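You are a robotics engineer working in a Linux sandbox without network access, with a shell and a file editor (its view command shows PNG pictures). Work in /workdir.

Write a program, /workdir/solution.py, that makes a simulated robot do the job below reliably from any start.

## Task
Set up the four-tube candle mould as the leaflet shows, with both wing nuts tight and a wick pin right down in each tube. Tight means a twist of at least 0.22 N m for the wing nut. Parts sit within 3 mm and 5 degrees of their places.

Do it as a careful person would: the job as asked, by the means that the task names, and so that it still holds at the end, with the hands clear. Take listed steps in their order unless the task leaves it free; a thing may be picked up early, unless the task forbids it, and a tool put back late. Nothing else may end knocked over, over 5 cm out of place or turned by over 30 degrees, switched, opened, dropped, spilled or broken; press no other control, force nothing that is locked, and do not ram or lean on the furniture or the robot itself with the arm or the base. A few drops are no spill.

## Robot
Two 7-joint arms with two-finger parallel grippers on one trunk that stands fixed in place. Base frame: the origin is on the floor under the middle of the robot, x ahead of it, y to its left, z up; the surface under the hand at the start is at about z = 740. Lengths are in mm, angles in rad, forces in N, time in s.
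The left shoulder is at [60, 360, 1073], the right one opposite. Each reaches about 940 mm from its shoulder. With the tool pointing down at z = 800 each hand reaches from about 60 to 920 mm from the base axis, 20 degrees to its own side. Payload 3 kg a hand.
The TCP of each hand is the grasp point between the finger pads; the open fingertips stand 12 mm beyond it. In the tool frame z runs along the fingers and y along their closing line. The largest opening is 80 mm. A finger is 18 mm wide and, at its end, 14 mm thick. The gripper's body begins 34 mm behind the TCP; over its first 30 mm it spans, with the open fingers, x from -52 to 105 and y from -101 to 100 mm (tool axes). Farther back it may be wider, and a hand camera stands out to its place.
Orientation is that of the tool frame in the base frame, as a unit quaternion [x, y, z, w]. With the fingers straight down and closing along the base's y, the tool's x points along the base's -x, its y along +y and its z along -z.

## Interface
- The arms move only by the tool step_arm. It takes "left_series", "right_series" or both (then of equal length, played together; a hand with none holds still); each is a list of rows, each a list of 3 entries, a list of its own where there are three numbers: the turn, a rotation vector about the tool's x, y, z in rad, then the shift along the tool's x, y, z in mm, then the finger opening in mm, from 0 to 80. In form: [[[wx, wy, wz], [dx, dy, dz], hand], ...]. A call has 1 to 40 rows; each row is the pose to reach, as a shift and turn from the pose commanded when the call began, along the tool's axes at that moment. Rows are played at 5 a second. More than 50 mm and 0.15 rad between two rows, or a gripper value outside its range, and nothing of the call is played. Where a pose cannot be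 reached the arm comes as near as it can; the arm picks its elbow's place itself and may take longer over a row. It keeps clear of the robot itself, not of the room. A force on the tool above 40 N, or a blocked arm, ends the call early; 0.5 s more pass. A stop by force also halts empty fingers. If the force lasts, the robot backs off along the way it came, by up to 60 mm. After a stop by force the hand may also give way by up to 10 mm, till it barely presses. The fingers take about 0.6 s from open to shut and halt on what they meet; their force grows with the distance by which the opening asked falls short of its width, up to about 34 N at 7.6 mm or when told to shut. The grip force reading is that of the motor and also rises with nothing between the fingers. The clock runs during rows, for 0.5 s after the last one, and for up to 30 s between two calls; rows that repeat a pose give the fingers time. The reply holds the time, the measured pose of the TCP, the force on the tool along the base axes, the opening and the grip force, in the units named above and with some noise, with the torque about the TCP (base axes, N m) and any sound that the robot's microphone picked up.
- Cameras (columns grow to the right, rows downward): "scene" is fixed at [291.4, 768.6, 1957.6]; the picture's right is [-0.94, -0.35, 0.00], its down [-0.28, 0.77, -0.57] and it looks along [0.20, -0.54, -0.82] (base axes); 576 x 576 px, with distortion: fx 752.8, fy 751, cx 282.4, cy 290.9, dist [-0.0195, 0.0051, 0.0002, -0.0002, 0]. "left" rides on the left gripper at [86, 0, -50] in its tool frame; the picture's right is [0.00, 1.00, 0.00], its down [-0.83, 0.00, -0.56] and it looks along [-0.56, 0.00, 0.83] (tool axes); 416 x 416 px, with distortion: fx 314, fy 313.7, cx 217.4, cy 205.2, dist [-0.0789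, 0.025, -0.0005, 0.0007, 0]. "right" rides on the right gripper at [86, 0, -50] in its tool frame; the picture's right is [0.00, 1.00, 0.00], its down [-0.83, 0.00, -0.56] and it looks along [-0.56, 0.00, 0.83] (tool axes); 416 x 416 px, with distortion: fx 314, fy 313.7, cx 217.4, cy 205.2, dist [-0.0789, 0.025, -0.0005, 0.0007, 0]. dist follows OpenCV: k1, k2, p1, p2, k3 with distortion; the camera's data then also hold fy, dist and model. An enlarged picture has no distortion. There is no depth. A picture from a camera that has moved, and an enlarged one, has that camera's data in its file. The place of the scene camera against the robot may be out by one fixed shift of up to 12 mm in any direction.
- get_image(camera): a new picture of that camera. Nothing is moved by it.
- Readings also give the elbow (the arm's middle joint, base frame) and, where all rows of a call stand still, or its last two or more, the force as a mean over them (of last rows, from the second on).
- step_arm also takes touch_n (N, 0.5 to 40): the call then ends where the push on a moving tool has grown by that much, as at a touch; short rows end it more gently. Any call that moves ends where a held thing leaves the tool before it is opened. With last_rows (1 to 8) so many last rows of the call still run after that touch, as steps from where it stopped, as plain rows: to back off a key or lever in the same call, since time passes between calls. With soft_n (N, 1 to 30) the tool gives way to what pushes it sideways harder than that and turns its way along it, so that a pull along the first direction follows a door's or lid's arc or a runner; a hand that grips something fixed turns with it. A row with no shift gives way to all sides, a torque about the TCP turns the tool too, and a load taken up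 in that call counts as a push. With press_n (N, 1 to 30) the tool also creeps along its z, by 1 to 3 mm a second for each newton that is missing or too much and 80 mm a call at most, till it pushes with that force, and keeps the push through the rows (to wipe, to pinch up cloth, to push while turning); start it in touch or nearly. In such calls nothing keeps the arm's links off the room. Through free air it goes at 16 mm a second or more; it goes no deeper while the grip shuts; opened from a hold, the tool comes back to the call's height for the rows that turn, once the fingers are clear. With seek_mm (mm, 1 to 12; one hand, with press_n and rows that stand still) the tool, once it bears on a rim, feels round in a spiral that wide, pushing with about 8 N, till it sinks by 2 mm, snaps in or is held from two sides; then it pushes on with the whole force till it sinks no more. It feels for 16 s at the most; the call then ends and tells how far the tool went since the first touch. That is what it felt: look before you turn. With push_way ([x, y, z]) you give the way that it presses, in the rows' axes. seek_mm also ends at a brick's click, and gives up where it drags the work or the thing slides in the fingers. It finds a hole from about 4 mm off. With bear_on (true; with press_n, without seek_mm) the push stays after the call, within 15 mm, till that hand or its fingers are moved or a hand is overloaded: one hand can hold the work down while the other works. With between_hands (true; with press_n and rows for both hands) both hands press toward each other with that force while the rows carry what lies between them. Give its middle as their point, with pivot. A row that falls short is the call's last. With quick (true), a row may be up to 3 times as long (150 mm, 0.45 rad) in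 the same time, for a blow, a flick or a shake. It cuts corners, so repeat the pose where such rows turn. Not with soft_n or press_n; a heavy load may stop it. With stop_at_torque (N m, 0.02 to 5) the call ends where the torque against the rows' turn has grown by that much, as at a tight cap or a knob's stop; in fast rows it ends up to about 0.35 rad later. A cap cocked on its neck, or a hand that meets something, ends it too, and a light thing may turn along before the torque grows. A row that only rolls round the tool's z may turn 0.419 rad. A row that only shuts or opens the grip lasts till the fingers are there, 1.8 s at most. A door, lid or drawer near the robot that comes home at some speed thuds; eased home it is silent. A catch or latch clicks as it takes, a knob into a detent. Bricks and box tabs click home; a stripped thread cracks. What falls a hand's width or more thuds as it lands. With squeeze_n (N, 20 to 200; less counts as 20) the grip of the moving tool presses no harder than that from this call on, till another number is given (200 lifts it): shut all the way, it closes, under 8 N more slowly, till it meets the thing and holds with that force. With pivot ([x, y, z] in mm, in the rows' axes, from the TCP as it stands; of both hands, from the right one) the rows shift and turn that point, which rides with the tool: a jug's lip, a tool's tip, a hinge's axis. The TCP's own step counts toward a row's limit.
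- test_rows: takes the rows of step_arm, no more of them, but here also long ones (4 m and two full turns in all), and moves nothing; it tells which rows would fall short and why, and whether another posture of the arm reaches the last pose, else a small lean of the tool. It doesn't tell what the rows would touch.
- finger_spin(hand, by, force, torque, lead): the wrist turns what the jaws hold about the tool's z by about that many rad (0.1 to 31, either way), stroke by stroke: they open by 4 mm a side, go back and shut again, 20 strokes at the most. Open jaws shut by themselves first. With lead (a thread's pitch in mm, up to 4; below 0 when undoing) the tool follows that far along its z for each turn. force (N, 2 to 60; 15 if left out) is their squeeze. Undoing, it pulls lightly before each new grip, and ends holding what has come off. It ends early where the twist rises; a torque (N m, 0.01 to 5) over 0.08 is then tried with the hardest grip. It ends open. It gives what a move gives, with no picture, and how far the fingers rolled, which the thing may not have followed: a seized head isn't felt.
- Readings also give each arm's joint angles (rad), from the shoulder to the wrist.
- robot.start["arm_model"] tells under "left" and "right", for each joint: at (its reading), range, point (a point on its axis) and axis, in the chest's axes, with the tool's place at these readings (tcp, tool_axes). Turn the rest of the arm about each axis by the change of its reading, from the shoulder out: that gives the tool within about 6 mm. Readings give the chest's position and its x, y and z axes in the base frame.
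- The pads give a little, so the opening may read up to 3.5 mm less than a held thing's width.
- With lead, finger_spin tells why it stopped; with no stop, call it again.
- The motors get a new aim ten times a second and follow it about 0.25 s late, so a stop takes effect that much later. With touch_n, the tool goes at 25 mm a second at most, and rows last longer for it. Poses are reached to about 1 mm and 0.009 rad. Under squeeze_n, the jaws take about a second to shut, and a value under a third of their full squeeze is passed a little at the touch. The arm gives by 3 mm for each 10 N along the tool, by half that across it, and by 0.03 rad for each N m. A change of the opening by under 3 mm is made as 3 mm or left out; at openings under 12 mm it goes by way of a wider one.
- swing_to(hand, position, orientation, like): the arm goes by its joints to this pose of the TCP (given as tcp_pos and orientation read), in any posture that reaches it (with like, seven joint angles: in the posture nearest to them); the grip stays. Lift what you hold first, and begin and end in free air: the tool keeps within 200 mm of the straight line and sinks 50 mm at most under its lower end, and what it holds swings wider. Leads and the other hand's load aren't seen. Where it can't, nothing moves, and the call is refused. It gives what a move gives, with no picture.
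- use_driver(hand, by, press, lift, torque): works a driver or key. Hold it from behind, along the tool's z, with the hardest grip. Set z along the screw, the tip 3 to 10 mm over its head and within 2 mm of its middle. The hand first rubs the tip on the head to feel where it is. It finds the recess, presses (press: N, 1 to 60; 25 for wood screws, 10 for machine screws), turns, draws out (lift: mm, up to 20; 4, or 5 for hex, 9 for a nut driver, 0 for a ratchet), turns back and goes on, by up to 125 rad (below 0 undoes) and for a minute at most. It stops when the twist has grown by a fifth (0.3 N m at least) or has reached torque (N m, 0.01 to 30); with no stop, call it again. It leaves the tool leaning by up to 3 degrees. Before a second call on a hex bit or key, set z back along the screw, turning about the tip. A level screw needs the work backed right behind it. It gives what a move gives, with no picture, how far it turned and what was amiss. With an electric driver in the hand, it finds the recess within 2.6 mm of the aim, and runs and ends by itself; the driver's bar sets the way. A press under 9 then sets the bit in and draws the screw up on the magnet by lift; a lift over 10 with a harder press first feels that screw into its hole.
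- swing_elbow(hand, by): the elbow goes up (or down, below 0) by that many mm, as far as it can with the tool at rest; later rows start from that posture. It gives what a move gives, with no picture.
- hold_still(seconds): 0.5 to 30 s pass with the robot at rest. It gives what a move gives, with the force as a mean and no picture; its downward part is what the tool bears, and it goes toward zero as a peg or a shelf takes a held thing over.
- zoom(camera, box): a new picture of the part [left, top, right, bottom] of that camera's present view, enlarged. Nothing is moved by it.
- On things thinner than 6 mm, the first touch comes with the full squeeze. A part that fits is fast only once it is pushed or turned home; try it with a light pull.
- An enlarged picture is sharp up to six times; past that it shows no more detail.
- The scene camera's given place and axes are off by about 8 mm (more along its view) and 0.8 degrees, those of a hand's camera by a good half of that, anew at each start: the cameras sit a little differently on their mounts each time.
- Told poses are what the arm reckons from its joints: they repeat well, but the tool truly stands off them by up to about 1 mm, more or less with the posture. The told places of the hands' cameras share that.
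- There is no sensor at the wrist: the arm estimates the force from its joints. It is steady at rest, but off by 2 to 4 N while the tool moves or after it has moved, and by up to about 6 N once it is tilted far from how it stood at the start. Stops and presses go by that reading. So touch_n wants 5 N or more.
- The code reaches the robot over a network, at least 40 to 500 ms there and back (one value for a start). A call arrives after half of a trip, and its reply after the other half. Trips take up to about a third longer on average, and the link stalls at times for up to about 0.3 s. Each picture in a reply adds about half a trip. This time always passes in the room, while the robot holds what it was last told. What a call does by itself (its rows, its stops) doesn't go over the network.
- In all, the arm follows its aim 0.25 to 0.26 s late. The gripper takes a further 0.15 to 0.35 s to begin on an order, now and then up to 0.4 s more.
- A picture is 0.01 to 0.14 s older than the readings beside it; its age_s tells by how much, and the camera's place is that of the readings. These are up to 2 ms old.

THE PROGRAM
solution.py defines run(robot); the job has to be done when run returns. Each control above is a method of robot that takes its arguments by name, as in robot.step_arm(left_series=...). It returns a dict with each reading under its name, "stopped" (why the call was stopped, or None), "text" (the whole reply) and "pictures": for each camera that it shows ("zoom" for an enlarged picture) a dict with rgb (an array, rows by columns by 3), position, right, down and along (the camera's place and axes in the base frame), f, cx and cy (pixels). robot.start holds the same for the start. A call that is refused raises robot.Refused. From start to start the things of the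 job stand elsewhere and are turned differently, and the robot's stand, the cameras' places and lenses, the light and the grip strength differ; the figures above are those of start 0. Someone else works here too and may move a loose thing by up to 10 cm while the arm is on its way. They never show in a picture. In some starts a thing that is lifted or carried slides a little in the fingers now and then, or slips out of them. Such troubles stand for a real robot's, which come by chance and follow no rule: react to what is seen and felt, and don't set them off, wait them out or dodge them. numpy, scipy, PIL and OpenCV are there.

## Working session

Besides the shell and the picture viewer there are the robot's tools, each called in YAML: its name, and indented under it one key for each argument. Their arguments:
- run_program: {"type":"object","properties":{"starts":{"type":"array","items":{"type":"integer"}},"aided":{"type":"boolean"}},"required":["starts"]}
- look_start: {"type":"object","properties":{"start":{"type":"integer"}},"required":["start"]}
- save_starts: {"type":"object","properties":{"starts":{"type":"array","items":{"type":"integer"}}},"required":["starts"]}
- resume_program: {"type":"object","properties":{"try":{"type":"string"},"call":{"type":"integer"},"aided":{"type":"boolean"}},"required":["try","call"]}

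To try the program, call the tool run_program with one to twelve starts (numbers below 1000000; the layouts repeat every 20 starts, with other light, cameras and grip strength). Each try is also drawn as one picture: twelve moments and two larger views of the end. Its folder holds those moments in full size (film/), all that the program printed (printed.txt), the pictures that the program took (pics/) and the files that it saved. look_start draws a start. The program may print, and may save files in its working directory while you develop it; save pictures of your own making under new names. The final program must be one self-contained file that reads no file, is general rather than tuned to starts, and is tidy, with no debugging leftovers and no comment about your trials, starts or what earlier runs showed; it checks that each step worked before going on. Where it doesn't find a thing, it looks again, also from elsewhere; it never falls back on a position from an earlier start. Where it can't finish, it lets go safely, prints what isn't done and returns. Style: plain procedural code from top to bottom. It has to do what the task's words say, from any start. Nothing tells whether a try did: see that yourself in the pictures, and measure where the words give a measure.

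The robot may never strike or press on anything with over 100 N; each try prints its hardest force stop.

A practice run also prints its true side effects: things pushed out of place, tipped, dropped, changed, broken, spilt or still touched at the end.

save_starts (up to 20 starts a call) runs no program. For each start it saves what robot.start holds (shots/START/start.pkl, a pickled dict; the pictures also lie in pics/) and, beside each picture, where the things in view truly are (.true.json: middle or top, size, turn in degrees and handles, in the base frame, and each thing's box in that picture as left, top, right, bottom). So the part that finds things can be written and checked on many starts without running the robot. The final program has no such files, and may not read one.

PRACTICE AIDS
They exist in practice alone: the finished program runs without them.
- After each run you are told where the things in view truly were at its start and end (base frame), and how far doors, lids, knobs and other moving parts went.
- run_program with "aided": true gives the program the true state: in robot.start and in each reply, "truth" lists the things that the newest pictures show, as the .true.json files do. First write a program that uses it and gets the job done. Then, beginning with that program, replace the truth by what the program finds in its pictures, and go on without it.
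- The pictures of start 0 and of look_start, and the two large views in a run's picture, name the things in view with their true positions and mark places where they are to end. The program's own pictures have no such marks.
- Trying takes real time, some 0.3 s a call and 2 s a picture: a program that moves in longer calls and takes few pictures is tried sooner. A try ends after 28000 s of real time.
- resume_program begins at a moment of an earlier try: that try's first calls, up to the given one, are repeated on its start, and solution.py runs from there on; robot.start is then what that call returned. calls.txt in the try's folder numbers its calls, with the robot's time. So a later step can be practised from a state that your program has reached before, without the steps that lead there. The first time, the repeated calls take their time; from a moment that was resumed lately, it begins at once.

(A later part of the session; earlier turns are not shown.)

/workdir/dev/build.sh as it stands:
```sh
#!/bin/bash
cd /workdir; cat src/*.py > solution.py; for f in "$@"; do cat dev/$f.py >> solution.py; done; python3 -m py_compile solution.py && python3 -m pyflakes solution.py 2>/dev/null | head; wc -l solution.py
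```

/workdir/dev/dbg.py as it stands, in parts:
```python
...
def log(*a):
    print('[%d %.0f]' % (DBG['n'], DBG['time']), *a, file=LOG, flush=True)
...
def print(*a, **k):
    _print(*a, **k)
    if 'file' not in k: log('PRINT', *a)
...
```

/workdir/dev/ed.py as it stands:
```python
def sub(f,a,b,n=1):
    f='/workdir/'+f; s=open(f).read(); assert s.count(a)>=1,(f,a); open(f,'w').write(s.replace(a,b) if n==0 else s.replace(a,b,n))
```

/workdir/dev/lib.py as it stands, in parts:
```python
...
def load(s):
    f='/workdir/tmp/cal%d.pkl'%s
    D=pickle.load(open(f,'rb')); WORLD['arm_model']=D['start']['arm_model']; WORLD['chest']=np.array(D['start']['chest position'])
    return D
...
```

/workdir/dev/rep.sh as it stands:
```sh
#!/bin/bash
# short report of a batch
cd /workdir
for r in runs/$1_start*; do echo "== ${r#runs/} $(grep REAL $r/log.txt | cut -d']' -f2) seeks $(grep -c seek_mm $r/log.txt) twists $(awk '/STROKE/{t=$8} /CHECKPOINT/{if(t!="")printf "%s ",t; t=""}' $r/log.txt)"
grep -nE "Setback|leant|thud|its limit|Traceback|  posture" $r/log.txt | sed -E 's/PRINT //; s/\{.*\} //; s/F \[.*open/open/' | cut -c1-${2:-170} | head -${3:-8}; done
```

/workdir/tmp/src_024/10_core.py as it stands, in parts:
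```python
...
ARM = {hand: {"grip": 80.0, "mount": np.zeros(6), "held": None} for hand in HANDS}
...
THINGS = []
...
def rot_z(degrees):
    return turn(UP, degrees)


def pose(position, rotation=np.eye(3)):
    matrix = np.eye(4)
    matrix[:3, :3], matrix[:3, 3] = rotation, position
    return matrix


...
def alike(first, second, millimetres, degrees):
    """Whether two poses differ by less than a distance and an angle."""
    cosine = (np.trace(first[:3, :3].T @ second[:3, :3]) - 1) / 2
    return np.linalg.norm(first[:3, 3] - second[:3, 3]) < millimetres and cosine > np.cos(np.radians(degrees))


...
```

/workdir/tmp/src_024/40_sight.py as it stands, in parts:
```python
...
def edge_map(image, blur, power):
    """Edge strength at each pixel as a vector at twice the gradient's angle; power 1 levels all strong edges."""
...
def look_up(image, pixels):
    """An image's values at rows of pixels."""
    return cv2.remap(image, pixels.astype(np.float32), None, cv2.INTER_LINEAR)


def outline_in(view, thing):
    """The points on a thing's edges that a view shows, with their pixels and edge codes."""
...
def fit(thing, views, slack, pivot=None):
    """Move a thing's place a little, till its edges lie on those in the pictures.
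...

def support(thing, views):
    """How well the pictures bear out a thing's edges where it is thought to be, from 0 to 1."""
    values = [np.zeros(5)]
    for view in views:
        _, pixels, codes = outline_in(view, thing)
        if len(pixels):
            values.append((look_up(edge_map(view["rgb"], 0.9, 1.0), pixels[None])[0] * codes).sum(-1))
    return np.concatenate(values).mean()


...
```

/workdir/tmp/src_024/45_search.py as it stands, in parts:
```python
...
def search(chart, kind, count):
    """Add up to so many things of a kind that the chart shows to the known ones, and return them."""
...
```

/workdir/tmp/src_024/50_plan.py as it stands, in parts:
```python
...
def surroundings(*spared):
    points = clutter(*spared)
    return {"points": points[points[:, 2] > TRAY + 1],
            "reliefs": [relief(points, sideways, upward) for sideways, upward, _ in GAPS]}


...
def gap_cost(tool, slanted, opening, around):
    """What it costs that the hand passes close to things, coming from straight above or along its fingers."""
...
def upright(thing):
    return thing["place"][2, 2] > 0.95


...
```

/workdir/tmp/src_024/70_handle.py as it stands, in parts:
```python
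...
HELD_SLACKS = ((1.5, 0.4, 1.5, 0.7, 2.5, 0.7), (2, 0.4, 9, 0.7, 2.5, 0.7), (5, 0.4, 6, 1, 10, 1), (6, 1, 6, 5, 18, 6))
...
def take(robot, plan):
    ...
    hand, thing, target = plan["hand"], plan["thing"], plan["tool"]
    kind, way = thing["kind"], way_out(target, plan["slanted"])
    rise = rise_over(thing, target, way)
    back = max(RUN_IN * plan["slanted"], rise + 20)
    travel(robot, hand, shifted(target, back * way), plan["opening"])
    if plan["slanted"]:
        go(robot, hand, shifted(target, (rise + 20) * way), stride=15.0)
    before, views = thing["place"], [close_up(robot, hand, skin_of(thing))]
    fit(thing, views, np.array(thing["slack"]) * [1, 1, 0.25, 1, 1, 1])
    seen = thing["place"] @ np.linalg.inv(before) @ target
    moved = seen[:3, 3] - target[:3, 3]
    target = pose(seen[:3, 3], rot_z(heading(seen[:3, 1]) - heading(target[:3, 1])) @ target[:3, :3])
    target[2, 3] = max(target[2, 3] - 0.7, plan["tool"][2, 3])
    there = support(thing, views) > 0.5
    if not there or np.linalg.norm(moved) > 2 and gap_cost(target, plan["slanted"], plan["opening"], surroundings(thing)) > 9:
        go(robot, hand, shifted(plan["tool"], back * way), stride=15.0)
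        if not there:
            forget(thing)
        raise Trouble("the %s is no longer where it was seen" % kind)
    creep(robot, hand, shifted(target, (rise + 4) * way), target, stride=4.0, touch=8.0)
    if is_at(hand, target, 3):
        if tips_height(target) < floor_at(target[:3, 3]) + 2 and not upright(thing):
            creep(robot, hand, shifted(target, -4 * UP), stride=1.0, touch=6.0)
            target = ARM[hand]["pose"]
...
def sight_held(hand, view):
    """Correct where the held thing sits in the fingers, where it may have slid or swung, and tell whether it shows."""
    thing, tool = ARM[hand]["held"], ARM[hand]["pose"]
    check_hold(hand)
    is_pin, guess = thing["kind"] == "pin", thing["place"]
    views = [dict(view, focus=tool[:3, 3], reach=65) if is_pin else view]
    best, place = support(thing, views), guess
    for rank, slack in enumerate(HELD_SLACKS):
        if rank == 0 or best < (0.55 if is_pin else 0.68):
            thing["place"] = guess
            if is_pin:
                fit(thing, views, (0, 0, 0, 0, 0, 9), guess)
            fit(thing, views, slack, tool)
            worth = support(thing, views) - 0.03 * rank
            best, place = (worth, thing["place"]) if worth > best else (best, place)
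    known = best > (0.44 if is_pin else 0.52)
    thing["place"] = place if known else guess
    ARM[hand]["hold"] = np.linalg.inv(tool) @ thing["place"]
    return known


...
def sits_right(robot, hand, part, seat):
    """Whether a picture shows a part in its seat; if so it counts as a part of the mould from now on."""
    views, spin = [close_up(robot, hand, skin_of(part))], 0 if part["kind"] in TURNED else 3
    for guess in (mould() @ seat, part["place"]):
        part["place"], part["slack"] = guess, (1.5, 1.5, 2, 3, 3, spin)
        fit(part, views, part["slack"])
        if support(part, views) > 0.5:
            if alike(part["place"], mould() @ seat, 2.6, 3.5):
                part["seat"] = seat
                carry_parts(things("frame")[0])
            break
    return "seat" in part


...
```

```bash
cd /workdir && cat dev/ed.py && cat > /tmp/e.py <<'EOF'
exec(open('/workdir/dev/ed.py').read())
sub('src/40_sight.py','''def support(thing, views):
    """How well the pictures bear out a thing's edges where it is thought to be, from 0 to 1."""
    values = [np.zeros(5)]
    for view in views:
        _, pixels, codes = outline_in(view, thing)
        if len(pixels):
            values.append((look_up(edge_map(view["rgb"], 0.9, 1.0), pixels[None])[0] * codes).sum(-1))
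    return np.concatenate(values).mean()
''','''def matches(thing, views, blur):
    """How well the pictures bear out each visible point on a thing's edges, from -1 to 1."""
    values = [np.zeros(5)]
    for view in views:
        _, pixels, codes = outline_in(view, thing)
        if len(pixels):
            values.append((look_up(edge_map(view["rgb"], blur, 1.0), pixels[None])[0] * codes).sum(-1))
    return np.concatenate(values)


def support(thing, views):
    """How well the pictures bear out a thing where it is thought to be, from 0 to 1."""
    return matches(thing, views, 0.9).mean()


def fit_spin(pin, views, span):
    """Turn a pin about its own axis, by up to a span of degrees, till its crossbar is where the pictures have it."""
    guess, merits = pin["place"], {}
    for angle in range(-span, span + 1, 3):
        pin["place"] = guess @ pose([0, 0, 0], rot_z(angle))
        merits[angle] = (matches(pin, views, 1.5) - 0.4).sum() - 0.05 * abs(angle)
    pin["place"] = guess @ pose([0, 0, 0], rot_z(max(merits, key=merits.get)))
    fit(pin, views, (0.5, 0.5, 0.5, 0.3, 0.3, 2), pin["place"])
''')
sub('src/70_handle.py','''            if is_pin:
                fit(thing, views, (0, 0, 0, 0, 0, 9), guess)
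            fit(thing, views, slack, tool)
''','''            fit(thing, views, slack, tool)
            if is_pin:
                fit_spin(thing, views, 30)
                fit(thing, views, HELD_SLACKS[0], tool)
''')
sub('src/70_handle.py','''    fit(thing, views, np.array(thing["slack"]) * [1, 1, 0.25, 1, 1, 1])
''','''    fit(thing, views, np.array(thing["slack"]) * [1, 1, 0.25, 1, 1, 1])
    if kind == "pin" and upright(thing):
        fit_spin(thing, views, 90)
''')
sub('src/70_handle.py','''    moved = seen[:3, 3] - target[:3, 3]
''','')
sub('src/70_handle.py','''    there = support(thing, views) > 0.5
    if not there or np.linalg.norm(moved) > 2 and gap_cost(target, plan["slanted"], plan["opening"], surroundings(thing)) > 9:
''','''    there, moved = support(thing, views) > 0.5, not alike(target, plan["tool"], 2, 10)
    if not there or moved and gap_cost(target, plan["slanted"], plan["opening"], surroundings(thing)) > 9:
''')
sub('src/70_handle.py','''        fit(part, views, part["slack"])
        if support''','''        fit(part, views, part["slack"])
        if part["kind"] == "pin":
            fit_spin(part, views, 90)
        if support''')
EOF
python3 /tmp/e.py
cat > dev/t_spin3.py <<'EOF'
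exec(open('/workdir/dev/lib.py').read())
import re
cases=[]
for run in sorted(glob.glob('/workdir/runs/02[34]_start*')):
    L=[l for l in open(run+'/log.txt') if re.search(r'fit#\d+ pin held',l)]
    seen={}
    for l in L:
        n=l.split(']')[0]; k=int(re.search(r'fit#(\d+)',l).group(1)); s=float(re.search(r'sup (\S+)',l).group(1))
        seen.setdefault(n,[]).append((s,k))
    cases+=[(run,v[0][1],max(v)[1],max(v)[0]) for v in seen.values()]
part=int(sys.argv[1]); rng=np.random.default_rng(part)
for run,k0,k,s in cases[part::3]:
    D=pickle.load(open('%s/fits/%03d.pkl'%(run,k),'rb')); ref=D['me']['place']
    D=pickle.load(open('%s/fits/%03d.pkl'%(run,k0),'rb')); THINGS[:]=D['THINGS']; pin=D['me']; v=dict(D['views'][0]); v.pop('focus')
    a=rng.uniform(-12,12); pin['place']=D['before']@pose([0,0,0],rot_z(a)); h=v['hand']
    ARM[h].update(pose=v['tool'],held=pin,opening=12,width=12); t0=time.time()
    ok=sight_held(h,v); d=np.linalg.inv(ref)@pin['place']; r=np.degrees(Rotation.from_matrix(d[:3,:3]).as_rotvec())
    s2=support(pin,[dict(v,focus=v['tool'][:3,3],reach=65)])
    if abs(r).max()>1.2 or not ok: print(run[-11:],k,ok,'a %.0f'%a,d[:3,3],r,'sup %.2f -> %.2f'%(s,s2),'%.1fs'%(time.time()-t0),flush=True)
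print('n',len(cases[part::3]))
EOF
export OMP_NUM_THREADS=1 OPENBLAS_NUM_THREADS=1; (timeout 560 python3 dev/t_spin3.py 0 & timeout 560 python3 dev/t_spin3.py 1; wait)
```

```text
def sub(f,a,b,n=1):
    f='/workdir/'+f; s=open(f).read(); assert s.count(a)>=1,(f,a); open(f,'w').write(s.replace(a,b) if n==0 else s.replace(a,b,n))
023_start23 150 True a 0 [0.01 0.12 0.04] [ 1.42 -0.28 -1.33] sup 0.61 -> 0.61 1.9s
023_start41 148 True a 3 [0.01 0.09 0.31] [ -0.29  -0.03 -22.77] sup 0.71 -> 0.76 1.7s
023_start41 150 True a 8 [-0.08 -0.16 -0.38] [ 0.21 -0.08 -9.88] sup 0.69 -> 0.71 1.5s
023_start44 154 True a 1 [-0.02 -0.36 -0.37] [ 0.25  0.26 -1.46] sup 0.70 -> 0.71 2.1s
023_start46 143 True a -11 [ 0.02 -0.09  0.03] [0.12 0.09 1.47] sup 0.67 -> 0.67 1.7s
023_start55 154 True a -4 [ 2.25 -4.16 -1.05] [ 1.61  0.66 10.37] sup 0.90 -> 0.90 1.2s
023_start71 149 True a -9 [ 0.02 -0.18 -0.35] [ 0.06  0.02 -2.27] sup 0.73 -> 0.73 1.4s
023_start71 160 True a -2 [-0.02 -0.09 -0.16] [ 0.57 -0.53  1.86] sup 0.67 -> 0.68 1.7s
024_start29 140 True a -6 [-1.23 -0.96  0.21] [-0.26  0.36 -3.85] sup 0.58 -> 0.57 1.3s
024_start29 148 True a -11 [ 0.01 -0.03 -0.09] [-0.26 -0.29 -1.29] sup 0.71 -> 0.73 1.7s
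024_start32 162 True a 11 [ 0.09 -3.58  0.57] [-6.    0.58 14.85] sup 0.72 -> 0.74 1.7s
024_start32 157 True a 3 [ 0.03  0.19 -0.11] [  0.72  -0.12 -16.93] sup 0.56 -> 0.81 1.8s
024_start32 173 True a 5 [ 0.02 -0.02  0.  ] [ -0.03   0.03 -25.13] sup 0.70 -> 0.70 2.1s
024_start36 146 True a -5 [ 0.07 -0.13 -0.14] [ 0.05  0.58 -1.34] sup 0.70 -> 0.70 1.8s
024_start39 142 True a -9 [ 0.65  0.65 -0.4 ] [  1.16  -0.92 -11.09] sup 0.65 -> 0.63 1.3s
024_start39 150 True a -9 [ 0.06 -0.56  0.09] [-1.34 -0.03  4.5 ] sup 0.58 -> 0.68 1.5s
024_start61 145 True a -5 [-0.04  0.33  0.25] [-0.15 -0.54  2.21] sup 0.58 -> 0.61 1.7s
024_start61 169 True a 9 [-0.11 -0.22 -0.03] [-0.4  -0.31  1.52] sup 0.67 -> 0.70 1.5s
024_start75 152 True a 10 [-0.1  -0.08 -0.13] [ 0.18  0.89 -1.69] sup 0.67 -> 0.69 1.4s
024_start75 168 True a -11 [0.11 0.11 0.06] [ 0.02  0.36 -1.39] sup 0.65 -> 0.66 2.0s
n 41
n 41
```

```bash
cd /workdir && dev/build.sh dbg && rm -rf tmp/src_025 && cp -r src tmp/src_025
```

```text
1929 solution.py
```

run_program:
  starts: [52,95,81,40,42,47,48]

```text
start 52: the program ran to its end; ended at 1723 s after 737 calls; force stops 0; side effects: none; picture: runs/025_start52/film.png
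truly, at the start (base frame, mm): mould frame middle [642.0, 168.0, 821.0], turned 7.0 degrees; tip former middle [483.0, 426.0, 759.0], turned -87.0 degrees; mould tube middle [668.0, 436.0, 799.0], turned 97.0 degrees; wick pin middle [546.0, -303.0, 826.0], turned -90.0 degrees; tip former middle [488.0, 341.0, 759.0], turned -87.0 degrees; mould tube middle [627.0, 349.0, 799.0], turned -87.0 degrees; wick pin middle [598.0, -304.0, 826.0], turned -90.0 degrees; tip former middle [580.0, 484.0, 759.0], turned 104.0 degrees; mould tube middle [773.0, 417.0, 795.0], turned 155.0 degrees; wick pin middle [648.0, -302.0, 826.0], turned -90.0 degrees; tip former middle [573.0, 352.0, 759.0], turned -90.0 degrees; mould tube middle [694.0, 365.0, 799.0], turned -88.0 degrees; wick pin middle [842.0, -258.0, 744.0], turned 32.0 degrees; pouring trough middle [603.0, -157.0, 756.0], turned 0.0 degrees; spacer middle [664.0, -240.0, 752.0], turned 39.0 degrees; spacer middle [708.0, -233.0, 752.0], turned -90.0 degrees
truly, at the end (base frame, mm): mould frame middle [642.0, 168.0, 821.0], turned 7.0 degrees; tip former middle [617.0, 164.0, 761.0], turned -126.0 degrees; mould tube middle [669.0, 171.0, 819.0], turned 75.0 degrees; wick pin middle [720.0, 177.0, 831.0], turned 97.0 degrees; tip former middle [720.0, 177.0, 761.0], turned 145.0 degrees; mould tube middle [566.0, 158.0, 819.0], turned -109.0 degrees; wick pin middle [616.0, 164.0, 831.0], turned -83.0 degrees; tip former middle [565.0, 158.0, 761.0], turned 50.0 degrees; mould tube middle [720.0, 177.0, 819.0], turned 13.0 degrees; wick pin middle [564.0, 158.0, 831.0], turned -83.0 degrees; tip former middle [669.0, 171.0, 761.0], turned 22.0 degrees; mould tube middle [617.0, 164.0, 819.0], turned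 -96.0 degrees; wick pin middle [668.0, 171.0, 831.0], turned -83.0 degrees; pouring trough middle [642.0, 168.0, 880.0], turned 7.0 degrees; spacer middle [767.0, 183.0, 885.0], turned 0.0 degrees; spacer middle [518.0, 153.0, 885.0], turned 10.0 degrees
Setback: the right hand did not get through (stopped in row 25 (right hand): the held thing left the tool; the commanded pose is now the measured one)
Setback: the pin does not sit right
The mould is set up.

start 95: the program ran to its end; ended at 2053 s after 816 calls; force stops 0; side effects: none; picture: runs/025_start95/film.png
truly, at the start (base frame, mm): mould frame middle [489.0, -17.0, 821.0], turned 132.0 degrees; tip former middle [325.0, 320.0, 759.0], turned -82.0 degrees; mould tube middle [476.0, 348.0, 799.0], turned -114.0 degrees; wick pin middle [402.0, -404.0, 826.0], turned -88.0 degrees; tip former middle [337.0, 236.0, 759.0], turned -82.0 degrees; mould tube middle [475.0, 255.0, 799.0], turned -82.0 degrees; wick pin middle [454.0, -402.0, 826.0], turned -88.0 degrees; tip former middle [392.0, 375.0, 759.0], turned -119.0 degrees; mould tube middle [544.0, 381.0, 799.0], turned 123.0 degrees; wick pin middle [504.0, -398.0, 826.0], turned -88.0 degrees; tip former middle [404.0, 245.0, 759.0], turned -82.0 degrees; mould tube middle [548.0, 280.0, 799.0], turned 14.0 degrees; wick pin middle [600.0, -381.0, 753.0], turned -171.0 degrees; pouring trough middle [454.0, -255.0, 756.0], turned 2.0 degrees; spacer middle [484.0, -323.0, 752.0], turned 119.0 degrees; spacer middle [561.0, -340.0, 752.0], turned -5.0 degrees
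truly, at the end (base frame, mm): mould frame middle [489.0, -17.0, 821.0], turned 132.0 degrees; tip former middle [471.0, 2.0, 761.0], turned -174.0 degrees; mould tube middle [471.0, 3.0, 819.0], turned -132.0 degrees; wick pin middle [436.0, 41.0, 832.0], turned 42.0 degrees; tip former middle [541.0, -75.0, 761.0], turned 125.0 degrees; mould tube middle [507.0, -36.0, 819.0], turned -114.0 degrees; wick pin middle [470.0, 3.0, 832.0], turned -138.0 degrees; tip former middle [436.0, 41.0, 761.0], turned 134.0 degrees; mould tube middle [436.0, 41.0, 819.0], turned 47.0 degrees; wick pin middle [505.0, -35.0, 832.0], turned -137.0 degrees; tip former middle [507.0, -36.0, 761.0], turned -146.0 degrees; mould tube middle [541.0, -75.0, 819.0], turned 161.0 degrees; wick pin middle [540.0, -75.0, 832.0], turned -138.0 degrees; pouring trough middle [488.0, -17.0, 881.0], turned -48.0 degrees; spacer middle [573.0, -109.0, 886.0], turned 161.0 degrees; spacer middle [405.0, 75.0, 886.0], turned 67.0 degrees
Setback: the left hand did not get through (stopped in row 5 (left hand): the held thing left the tool; the commanded pose is now the measured one)
Setback: the left hand did not get through (stopped in row 6 (left hand): the held thing left the tool; the commanded pose is now the measured one)
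Setback: the left hand did not get through (out of reach)
Setback: the left hand did not get through (out of reach)
Setback: the left hand did not get through (out of reach)
The mould is set up.

start 81: the program ran to its end; ended at 1639 s after 731 calls; force stops 0; side effects: none; picture: runs/025_start81/film.png
truly, at the start (base frame, mm): mould frame middle [603.0, 121.0, 821.0], turned 32.0 degrees; tip former middle [425.0, 425.0, 759.0], turned -88.0 degrees; mould tube middle [565.0, 405.0, 799.0], turned -137.0 degrees; wick pin middle [500.0, -305.0, 826.0], turned -89.0 degrees; tip former middle [427.0, 299.0, 759.0], turned -109.0 degrees; mould tube middle [569.0, 345.0, 799.0], turned -88.0 degrees; wick pin middle [552.0, -305.0, 826.0], turned -89.0 degrees; tip former middle [496.0, 483.0, 759.0], turned 69.0 degrees; mould tube middle [635.0, 433.0, 799.0], turned -88.0 degrees; wick pin middle [604.0, -303.0, 826.0], turned -89.0 degrees; tip former middle [723.0, 425.0, 755.0], turned -159.0 degrees; mould tube middle [639.0, 348.0, 799.0], turned -88.0 degrees; wick pin middle [697.0, -309.0, 767.0], turned -8.0 degrees; pouring trough middle [556.0, -159.0, 756.0], turned 1.0 degrees; spacer middle [578.0, -218.0, 752.0], turned 127.0 degrees; spacer middle [625.0, -223.0, 752.0], turned 111.0 degrees
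truly, at the end (base frame, mm): mould frame middle [603.0, 121.0, 821.0], turned 32.0 degrees; tip former middle [625.0, 135.0, 761.0], turned -102.0 degrees; mould tube middle [625.0, 136.0, 819.0], turned -134.0 degrees; wick pin middle [668.0, 163.0, 831.0], turned -58.0 degrees; tip former middle [669.0, 163.0, 761.0], turned 158.0 degrees; mould tube middle [582.0, 107.0, 819.0], turned -39.0 degrees; wick pin middle [581.0, 107.0, 831.0], turned -58.0 degrees; tip former middle [537.0, 79.0, 761.0], turned 158.0 degrees; mould tube middle [670.0, 163.0, 819.0], turned 156.0 degrees; wick pin middle [624.0, 134.0, 831.0], turned -58.0 degrees; tip former middle [582.0, 107.0, 761.0], turned -20.0 degrees; mould tube middle [537.0, 79.0, 819.0], turned -86.0 degrees; wick pin middle [537.0, 79.0, 831.0], turned 122.0 degrees; pouring trough middle [603.0, 121.0, 880.0], turned 32.0 degrees; spacer middle [709.0, 188.0, 885.0], turned -66.0 degrees; spacer middle [498.0, 54.0, 885.0], turned 123.0 degrees
Setback: the nut is no longer where it was seen
Setback: the pin does not sit right
The mould is set up.

start 40: the program ran to its end; ended at 1594 s after 659 calls; force stops 0; side effects: none; picture: runs/025_start40/film.png
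truly, at the start (base frame, mm): mould frame middle [576.0, 27.0, 821.0], turned -157.0 degrees; tip former middle [427.0, 377.0, 759.0], turned -89.0 degrees; mould tube middle [567.0, 380.0, 799.0], turned -89.0 degrees; wick pin middle [500.0, -358.0, 826.0], turned -89.0 degrees; tip former middle [429.0, 292.0, 759.0], turned -89.0 degrees; mould tube middle [569.0, 295.0, 799.0], turned -89.0 degrees; wick pin middle [552.0, -357.0, 826.0], turned -89.0 degrees; tip former middle [509.0, 376.0, 759.0], turned -62.0 degrees; mould tube middle [655.0, 418.0, 799.0], turned -22.0 degrees; wick pin middle [603.0, -355.0, 826.0], turned -89.0 degrees; tip former middle [514.0, 305.0, 759.0], turned -4.0 degrees; mould tube middle [659.0, 321.0, 799.0], turned 61.0 degrees; wick pin middle [782.0, -234.0, 744.0], turned 38.0 degrees; pouring trough middle [555.0, -210.0, 756.0], turned 1.0 degrees; spacer middle [592.0, -303.0, 752.0], turned -43.0 degrees; spacer middle [676.0, -296.0, 752.0], turned 17.0 degrees
truly, at the end (base frame, mm): mould frame middle [576.0, 26.0, 821.0], turned -157.0 degrees; tip former middle [649.0, 56.0, 761.0], turned 158.0 degrees; mould tube middle [505.0, -5.0, 819.0], turned -95.0 degrees; wick pin middle [599.0, 35.0, 832.0], turned -67.0 degrees; tip former middle [505.0, -5.0, 761.0], turned -96.0 degrees; mould tube middle [601.0, 36.0, 819.0], turned -96.0 degrees; wick pin middle [552.0, 15.0, 832.0], turned -68.0 degrees; tip former middle [553.0, 16.0, 761.0], turned -143.0 degrees; mould tube middle [553.0, 16.0, 819.0], turned -29.0 degrees; wick pin middle [647.0, 56.0, 832.0], turned -67.0 degrees; tip former middle [601.0, 36.0, 761.0], turned 49.0 degrees; mould tube middle [649.0, 56.0, 819.0], turned -67.0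 degrees; wick pin middle [504.0, -6.0, 832.0], turned -67.0 degrees; pouring trough middle [577.0, 25.0, 881.0], turned 23.0 degrees; spacer middle [692.0, 74.0, 886.0], turned -179.0 degrees; spacer middle [462.0, -22.0, 886.0], turned -34.0 degrees
Setback: the former is no longer where it was seen
The mould is set up.

start 42: the program ran to its end; ended at 1419 s after 666 calls; force stops 0; side effects: none; picture: runs/025_start42/film.png
truly, at the start (base frame, mm): mould frame middle [475.0, 0.0, 821.0], turned 174.0 degrees; tip former middle [343.0, 325.0, 759.0], turned -90.0 degrees; mould tube middle [471.0, 312.0, 799.0], turned -68.0 degrees; wick pin middle [392.0, -394.0, 826.0], turned -100.0 degrees; tip former middle [327.0, 218.0, 759.0], turned 87.0 degrees; mould tube middle [489.0, 225.0, 799.0], turned -79.0 degrees; wick pin middle [442.0, -403.0, 826.0], turned -100.0 degrees; tip former middle [623.0, 289.0, 755.0], turned 54.0 degrees; mould tube middle [553.0, 325.0, 799.0], turned -90.0 degrees; wick pin middle [493.0, -410.0, 826.0], turned -100.0 degrees; tip former middle [476.0, 385.0, 759.0], turned -7.0 degrees; mould tube middle [553.0, 240.0, 799.0], turned -90.0 degrees; wick pin middle [609.0, -407.0, 756.0], turned 149.0 degrees; pouring trough middle [472.0, -259.0, 756.0], turned -10.0 degrees; spacer middle [485.0, -341.0, 752.0], turned 83.0 degrees; spacer middle [584.0, -334.0, 752.0], turned -125.0 degrees
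truly, at the end (base frame, mm): mould frame middle [475.0, 0.0, 821.0], turned 174.0 degrees; tip former middle [398.0, 7.0, 761.0], turned -141.0 degrees; mould tube middle [449.0, 2.0, 819.0], turned -105.0 degrees; wick pin middle [397.0, 7.0, 831.0], turned -96.0 degrees; tip former middle [553.0, -8.0, 761.0], turned -26.0 degrees; mould tube middle [398.0, 7.0, 819.0], turned -99.0 degrees; wick pin middle [450.0, 2.0, 831.0], turned -95.0 degrees; tip former middle [501.0, -3.0, 761.0], turned -177.0 degrees; mould tube middle [501.0, -3.0, 819.0], turned -127.0 degrees; wick pin middle [501.0, -3.0, 831.0], turned -96.0 degrees; tip former middle [450.0, 2.0, 761.0], turned -73.0 degrees; mould tube middle [554.0, -8.0, 819.0], turned 130.0 degrees; wick pin middle [553.0, -8.0, 832.0], turned -95.0 degrees; pouring trough middle [475.0, 0.0, 880.0], turned -6.0 degrees; spacer middle [351.0, 12.0, 885.0], turned 62.0 degrees; spacer middle [600.0, -14.0, 886.0], turned -130.0 degrees
The mould is set up.

start 47: the program ran to its end; ended at 1332 s after 660 calls; force stops 0; side effects: none; picture: runs/025_start47/film.png
truly, at the start (base frame, mm): mould frame middle [543.0, 75.0, 821.0], turned -100.0 degrees; tip former middle [393.0, 425.0, 759.0], turned -90.0 degrees; mould tube middle [541.0, 472.0, 799.0], turned 92.0 degrees; wick pin middle [445.0, -312.0, 826.0], turned -93.0 degrees; tip former middle [393.0, 340.0, 759.0], turned -90.0 degrees; mould tube middle [524.0, 316.0, 799.0], turned -160.0 degrees; wick pin middle [497.0, -315.0, 826.0], turned -93.0 degrees; tip former middle [511.0, 403.0, 759.0], turned -52.0 degrees; mould tube middle [668.0, 469.0, 795.0], turned -40.0 degrees; wick pin middle [547.0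, -315.0, 826.0], turned -93.0 degrees; tip former middle [670.0, 376.0, 755.0], turned -83.0 degrees; mould tube middle [596.0, 368.0, 799.0], turned -29.0 degrees; wick pin middle [704.0, -251.0, 752.0], turned 75.0 degrees; pouring trough middle [508.0, -168.0, 756.0], turned -3.0 degrees; spacer middle [566.0, -224.0, 752.0], turned 44.0 degrees; spacer middle [617.0, -231.0, 752.0], turned 10.0 degrees
truly, at the end (base frame, mm): mould frame middle [543.0, 75.0, 821.0], turned -100.0 degrees; tip former middle [557.0, 152.0, 761.0], turned -161.0 degrees; mould tube middle [558.0, 152.0, 819.0], turned 7.0 degrees; wick pin middle [558.0, 151.0, 832.0], turned -10.0 degrees; tip former middle [548.0, 100.0, 761.0], turned -10.0 degrees; mould tube middle [548.0, 100.0, 819.0], turned 130.0 degrees; wick pin middle [547.0, 100.0, 831.0], turned -9.0 degrees; tip former middle [538.0, 50.0, 761.0], turned -48.0 degrees; mould tube middle [538.0, 50.0, 819.0], turned -126.0 degrees; wick pin middle [539.0, 49.0, 831.0], turned -10.0 degrees; tip former middle [528.0, -2.0, 761.0], turned -4.0 degrees; mould tube middle [528.0, -2.0, 819.0], turned 20.0 degrees; wick pin middle [529.0, -1.0, 831.0], turned -10.0 degrees; pouring trough middle [543.0, 75.0, 880.0], turned 80.0 degrees; spacer middle [520.0, -47.0, 885.0], turned 102.0 degrees; spacer middle [565.0, 198.0, 886.0], turned -103.0 degrees
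Setback: the former is no longer where it was seen
The mould is set up.

start 48: the program ran to its end; ended at 1462 s after 715 calls; force stops 0; side effects: none; picture: runs/025_start48/film.png
truly, at the start (base frame, mm): mould frame middle [485.0, 32.0, 821.0], turned -86.0 degrees; tip former middle [343.0, 375.0, 759.0], turned -90.0 degrees; mould tube middle [511.0, 396.0, 799.0], turned 67.0 degrees; wick pin middle [396.0, -353.0, 826.0], turned -90.0 degrees; tip former middle [349.0, 247.0, 759.0], turned -35.0 degrees; mould tube middle [483.0, 290.0, 799.0], turned -90.0 degrees; wick pin middle [448.0, -354.0, 826.0], turned -90.0 degrees; tip former middle [431.0, 422.0, 759.0], turned -98.0 degrees; mould tube middle [572.0, 420.0, 799.0], turned 135.0 degrees; wick pin middle [500.0, -354.0, 826.0], turned -90.0 degrees; tip former middle [428.0, 321.0, 759.0], turned -4.0 degrees; mould tube middle [626.0, 279.0, 795.0], turned -19.0 degrees; wick pin middle [679.0, -315.0, 744.0], turned 44.0 degrees; pouring trough middle [453.0, -207.0, 756.0], turned 0.0 degrees; spacer middle [503.0, -283.0, 752.0], turned -90.0 degrees; spacer middle [558.0, -283.0, 752.0], turned -90.0 degrees
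truly, at the end (base frame, mm): mould frame middle [484.0, 32.0, 821.0], turned -86.0 degrees; tip former middle [486.0, 6.0, 761.0], turned -147.0 degrees; mould tube middle [489.0, -46.0, 819.0], turned -170.0 degrees; wick pin middle [479.0, 109.0, 831.0], turned 4.0 degrees; tip former middle [479.0, 110.0, 761.0], turned -60.0 degrees; mould tube middle [482.0, 58.0, 819.0], turned -132.0 degrees; wick pin middle [481.0, 58.0, 831.0], turned 4.0 degrees; tip former middle [489.0, -46.0, 761.0], turned -55.0 degrees; mould tube middle [479.0, 110.0, 819.0], turned 79.0 degrees; wick pin middle [485.0, 6.0, 831.0], turned 4.0 degrees; tip former middle [482.0, 58.0, 761.0], turned 146.0 degrees; mould tube middle [486.0, 6.0, 819.0], turned -60.0 degrees; wick pin middle [490.0, -46.0, 832.0], turned 3.0 degrees; pouring trough middle [484.0, 32.0, 880.0], turned 94.0 degrees; spacer middle [476.0, 157.0, 885.0], turned -115.0 degrees; spacer middle [492.0, -93.0, 886.0], turned -69.0 degrees
Setback: the left hand did not get through (stopped in row 4 (left hand): the held thing left the tool; the commanded pose is now the measured one)
Setback: the former is no longer where it was seen
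Setback: the left hand did not get through (stopped in row 4 (left hand): the held thing left the tool; the commanded pose is now the measured one)
The mould is set up.
```

```bash
cd /workdir; dev/rep.sh 025 170 12
```

```text
== 025_start40  REAL 2900 s, cpu 519 s seeks 1 twists 0.52 0.34 
69:[91 265] Setback: the former is no longer where it was seen
== 025_start42  REAL 2768 s, cpu 580 s seeks 2 twists 0.56 0.63 
== 025_start47  REAL 2435 s, cpu 372 s seeks 0 twists 0.58 0.77 
66:[86 205] Setback: the former is no longer where it was seen
== 025_start48  REAL 2652 s, cpu 500 s seeks 1 twists 0.45 0.40 
71:[91 229]    posture left [425.7 319.4 796.2] [-0.04  0.24 -0.07  2.69 -1.57  0.01 -1.43] [ 0.33  0.24  0.    2.85  0.7  -0.17 -3.26]
75:[92 231] Setback: the left hand did not get through (stopped in row 4 (left hand): the held thing left the tool; the commanded pose is now the measured one)
87:[114 277] Setback: the former is no longer where it was seen
113:[153 377] Setback: the left hand did not get through (stopped in row 4 (left hand): the held thing left the tool; the commanded pose is now the measured one)
== 025_start52  REAL 3085 s, cpu 678 s seeks 0 twists 0.32 0.74 
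472:[620 1424] step_arm r pos [688.4 -25.8 850.9] open 27.0 | heard: thud stopped in row 25 (right hand): the held thing left the tool; the commanded pose is now the meas
473:[620 1424] GO FAILED [688.57 -26.13 850.93] miss [0.15 0.33 0.09] [-0.17 -0.08  0.02] [0.43 1.03 0.02 0.98 0.15 1.47 0.41] 3.1] right joints allow a turn about the to
474:[620 1424] Setback: the right hand did not get through (stopped in row 25 (right hand): the held thing left the tool; the commanded pose is now the measured one)
552:[707 1646] Setback: the pin does not sit right
== 025_start81  REAL 2703 s, cpu 429 s seeks 0 twists 0.78 0.63 
200:[253 601] Setback: the nut is no longer where it was seen
477:[643 1397] Setback: the pin does not sit right
== 025_start95  REAL 3204 s, cpu 623 s seeks 0 twists 0.54 0.45 
55:[70 216] Setback: the left hand did not get through (stopped in row 5 (left hand): the held thing left the tool; the commanded pose is now the measured one)
110:[143 416] Setback: the left hand did not get through (stopped in row 6 (left hand): the held thing left the tool; the commanded pose is now the measured one)
495:[684 1689] Setback: the left hand did not get through (out of reach)
498:[687 1694] Setback: the left hand did not get through (out of reach)
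501:[690 1699] Setback: the left hand did not get through (out of reach)
```

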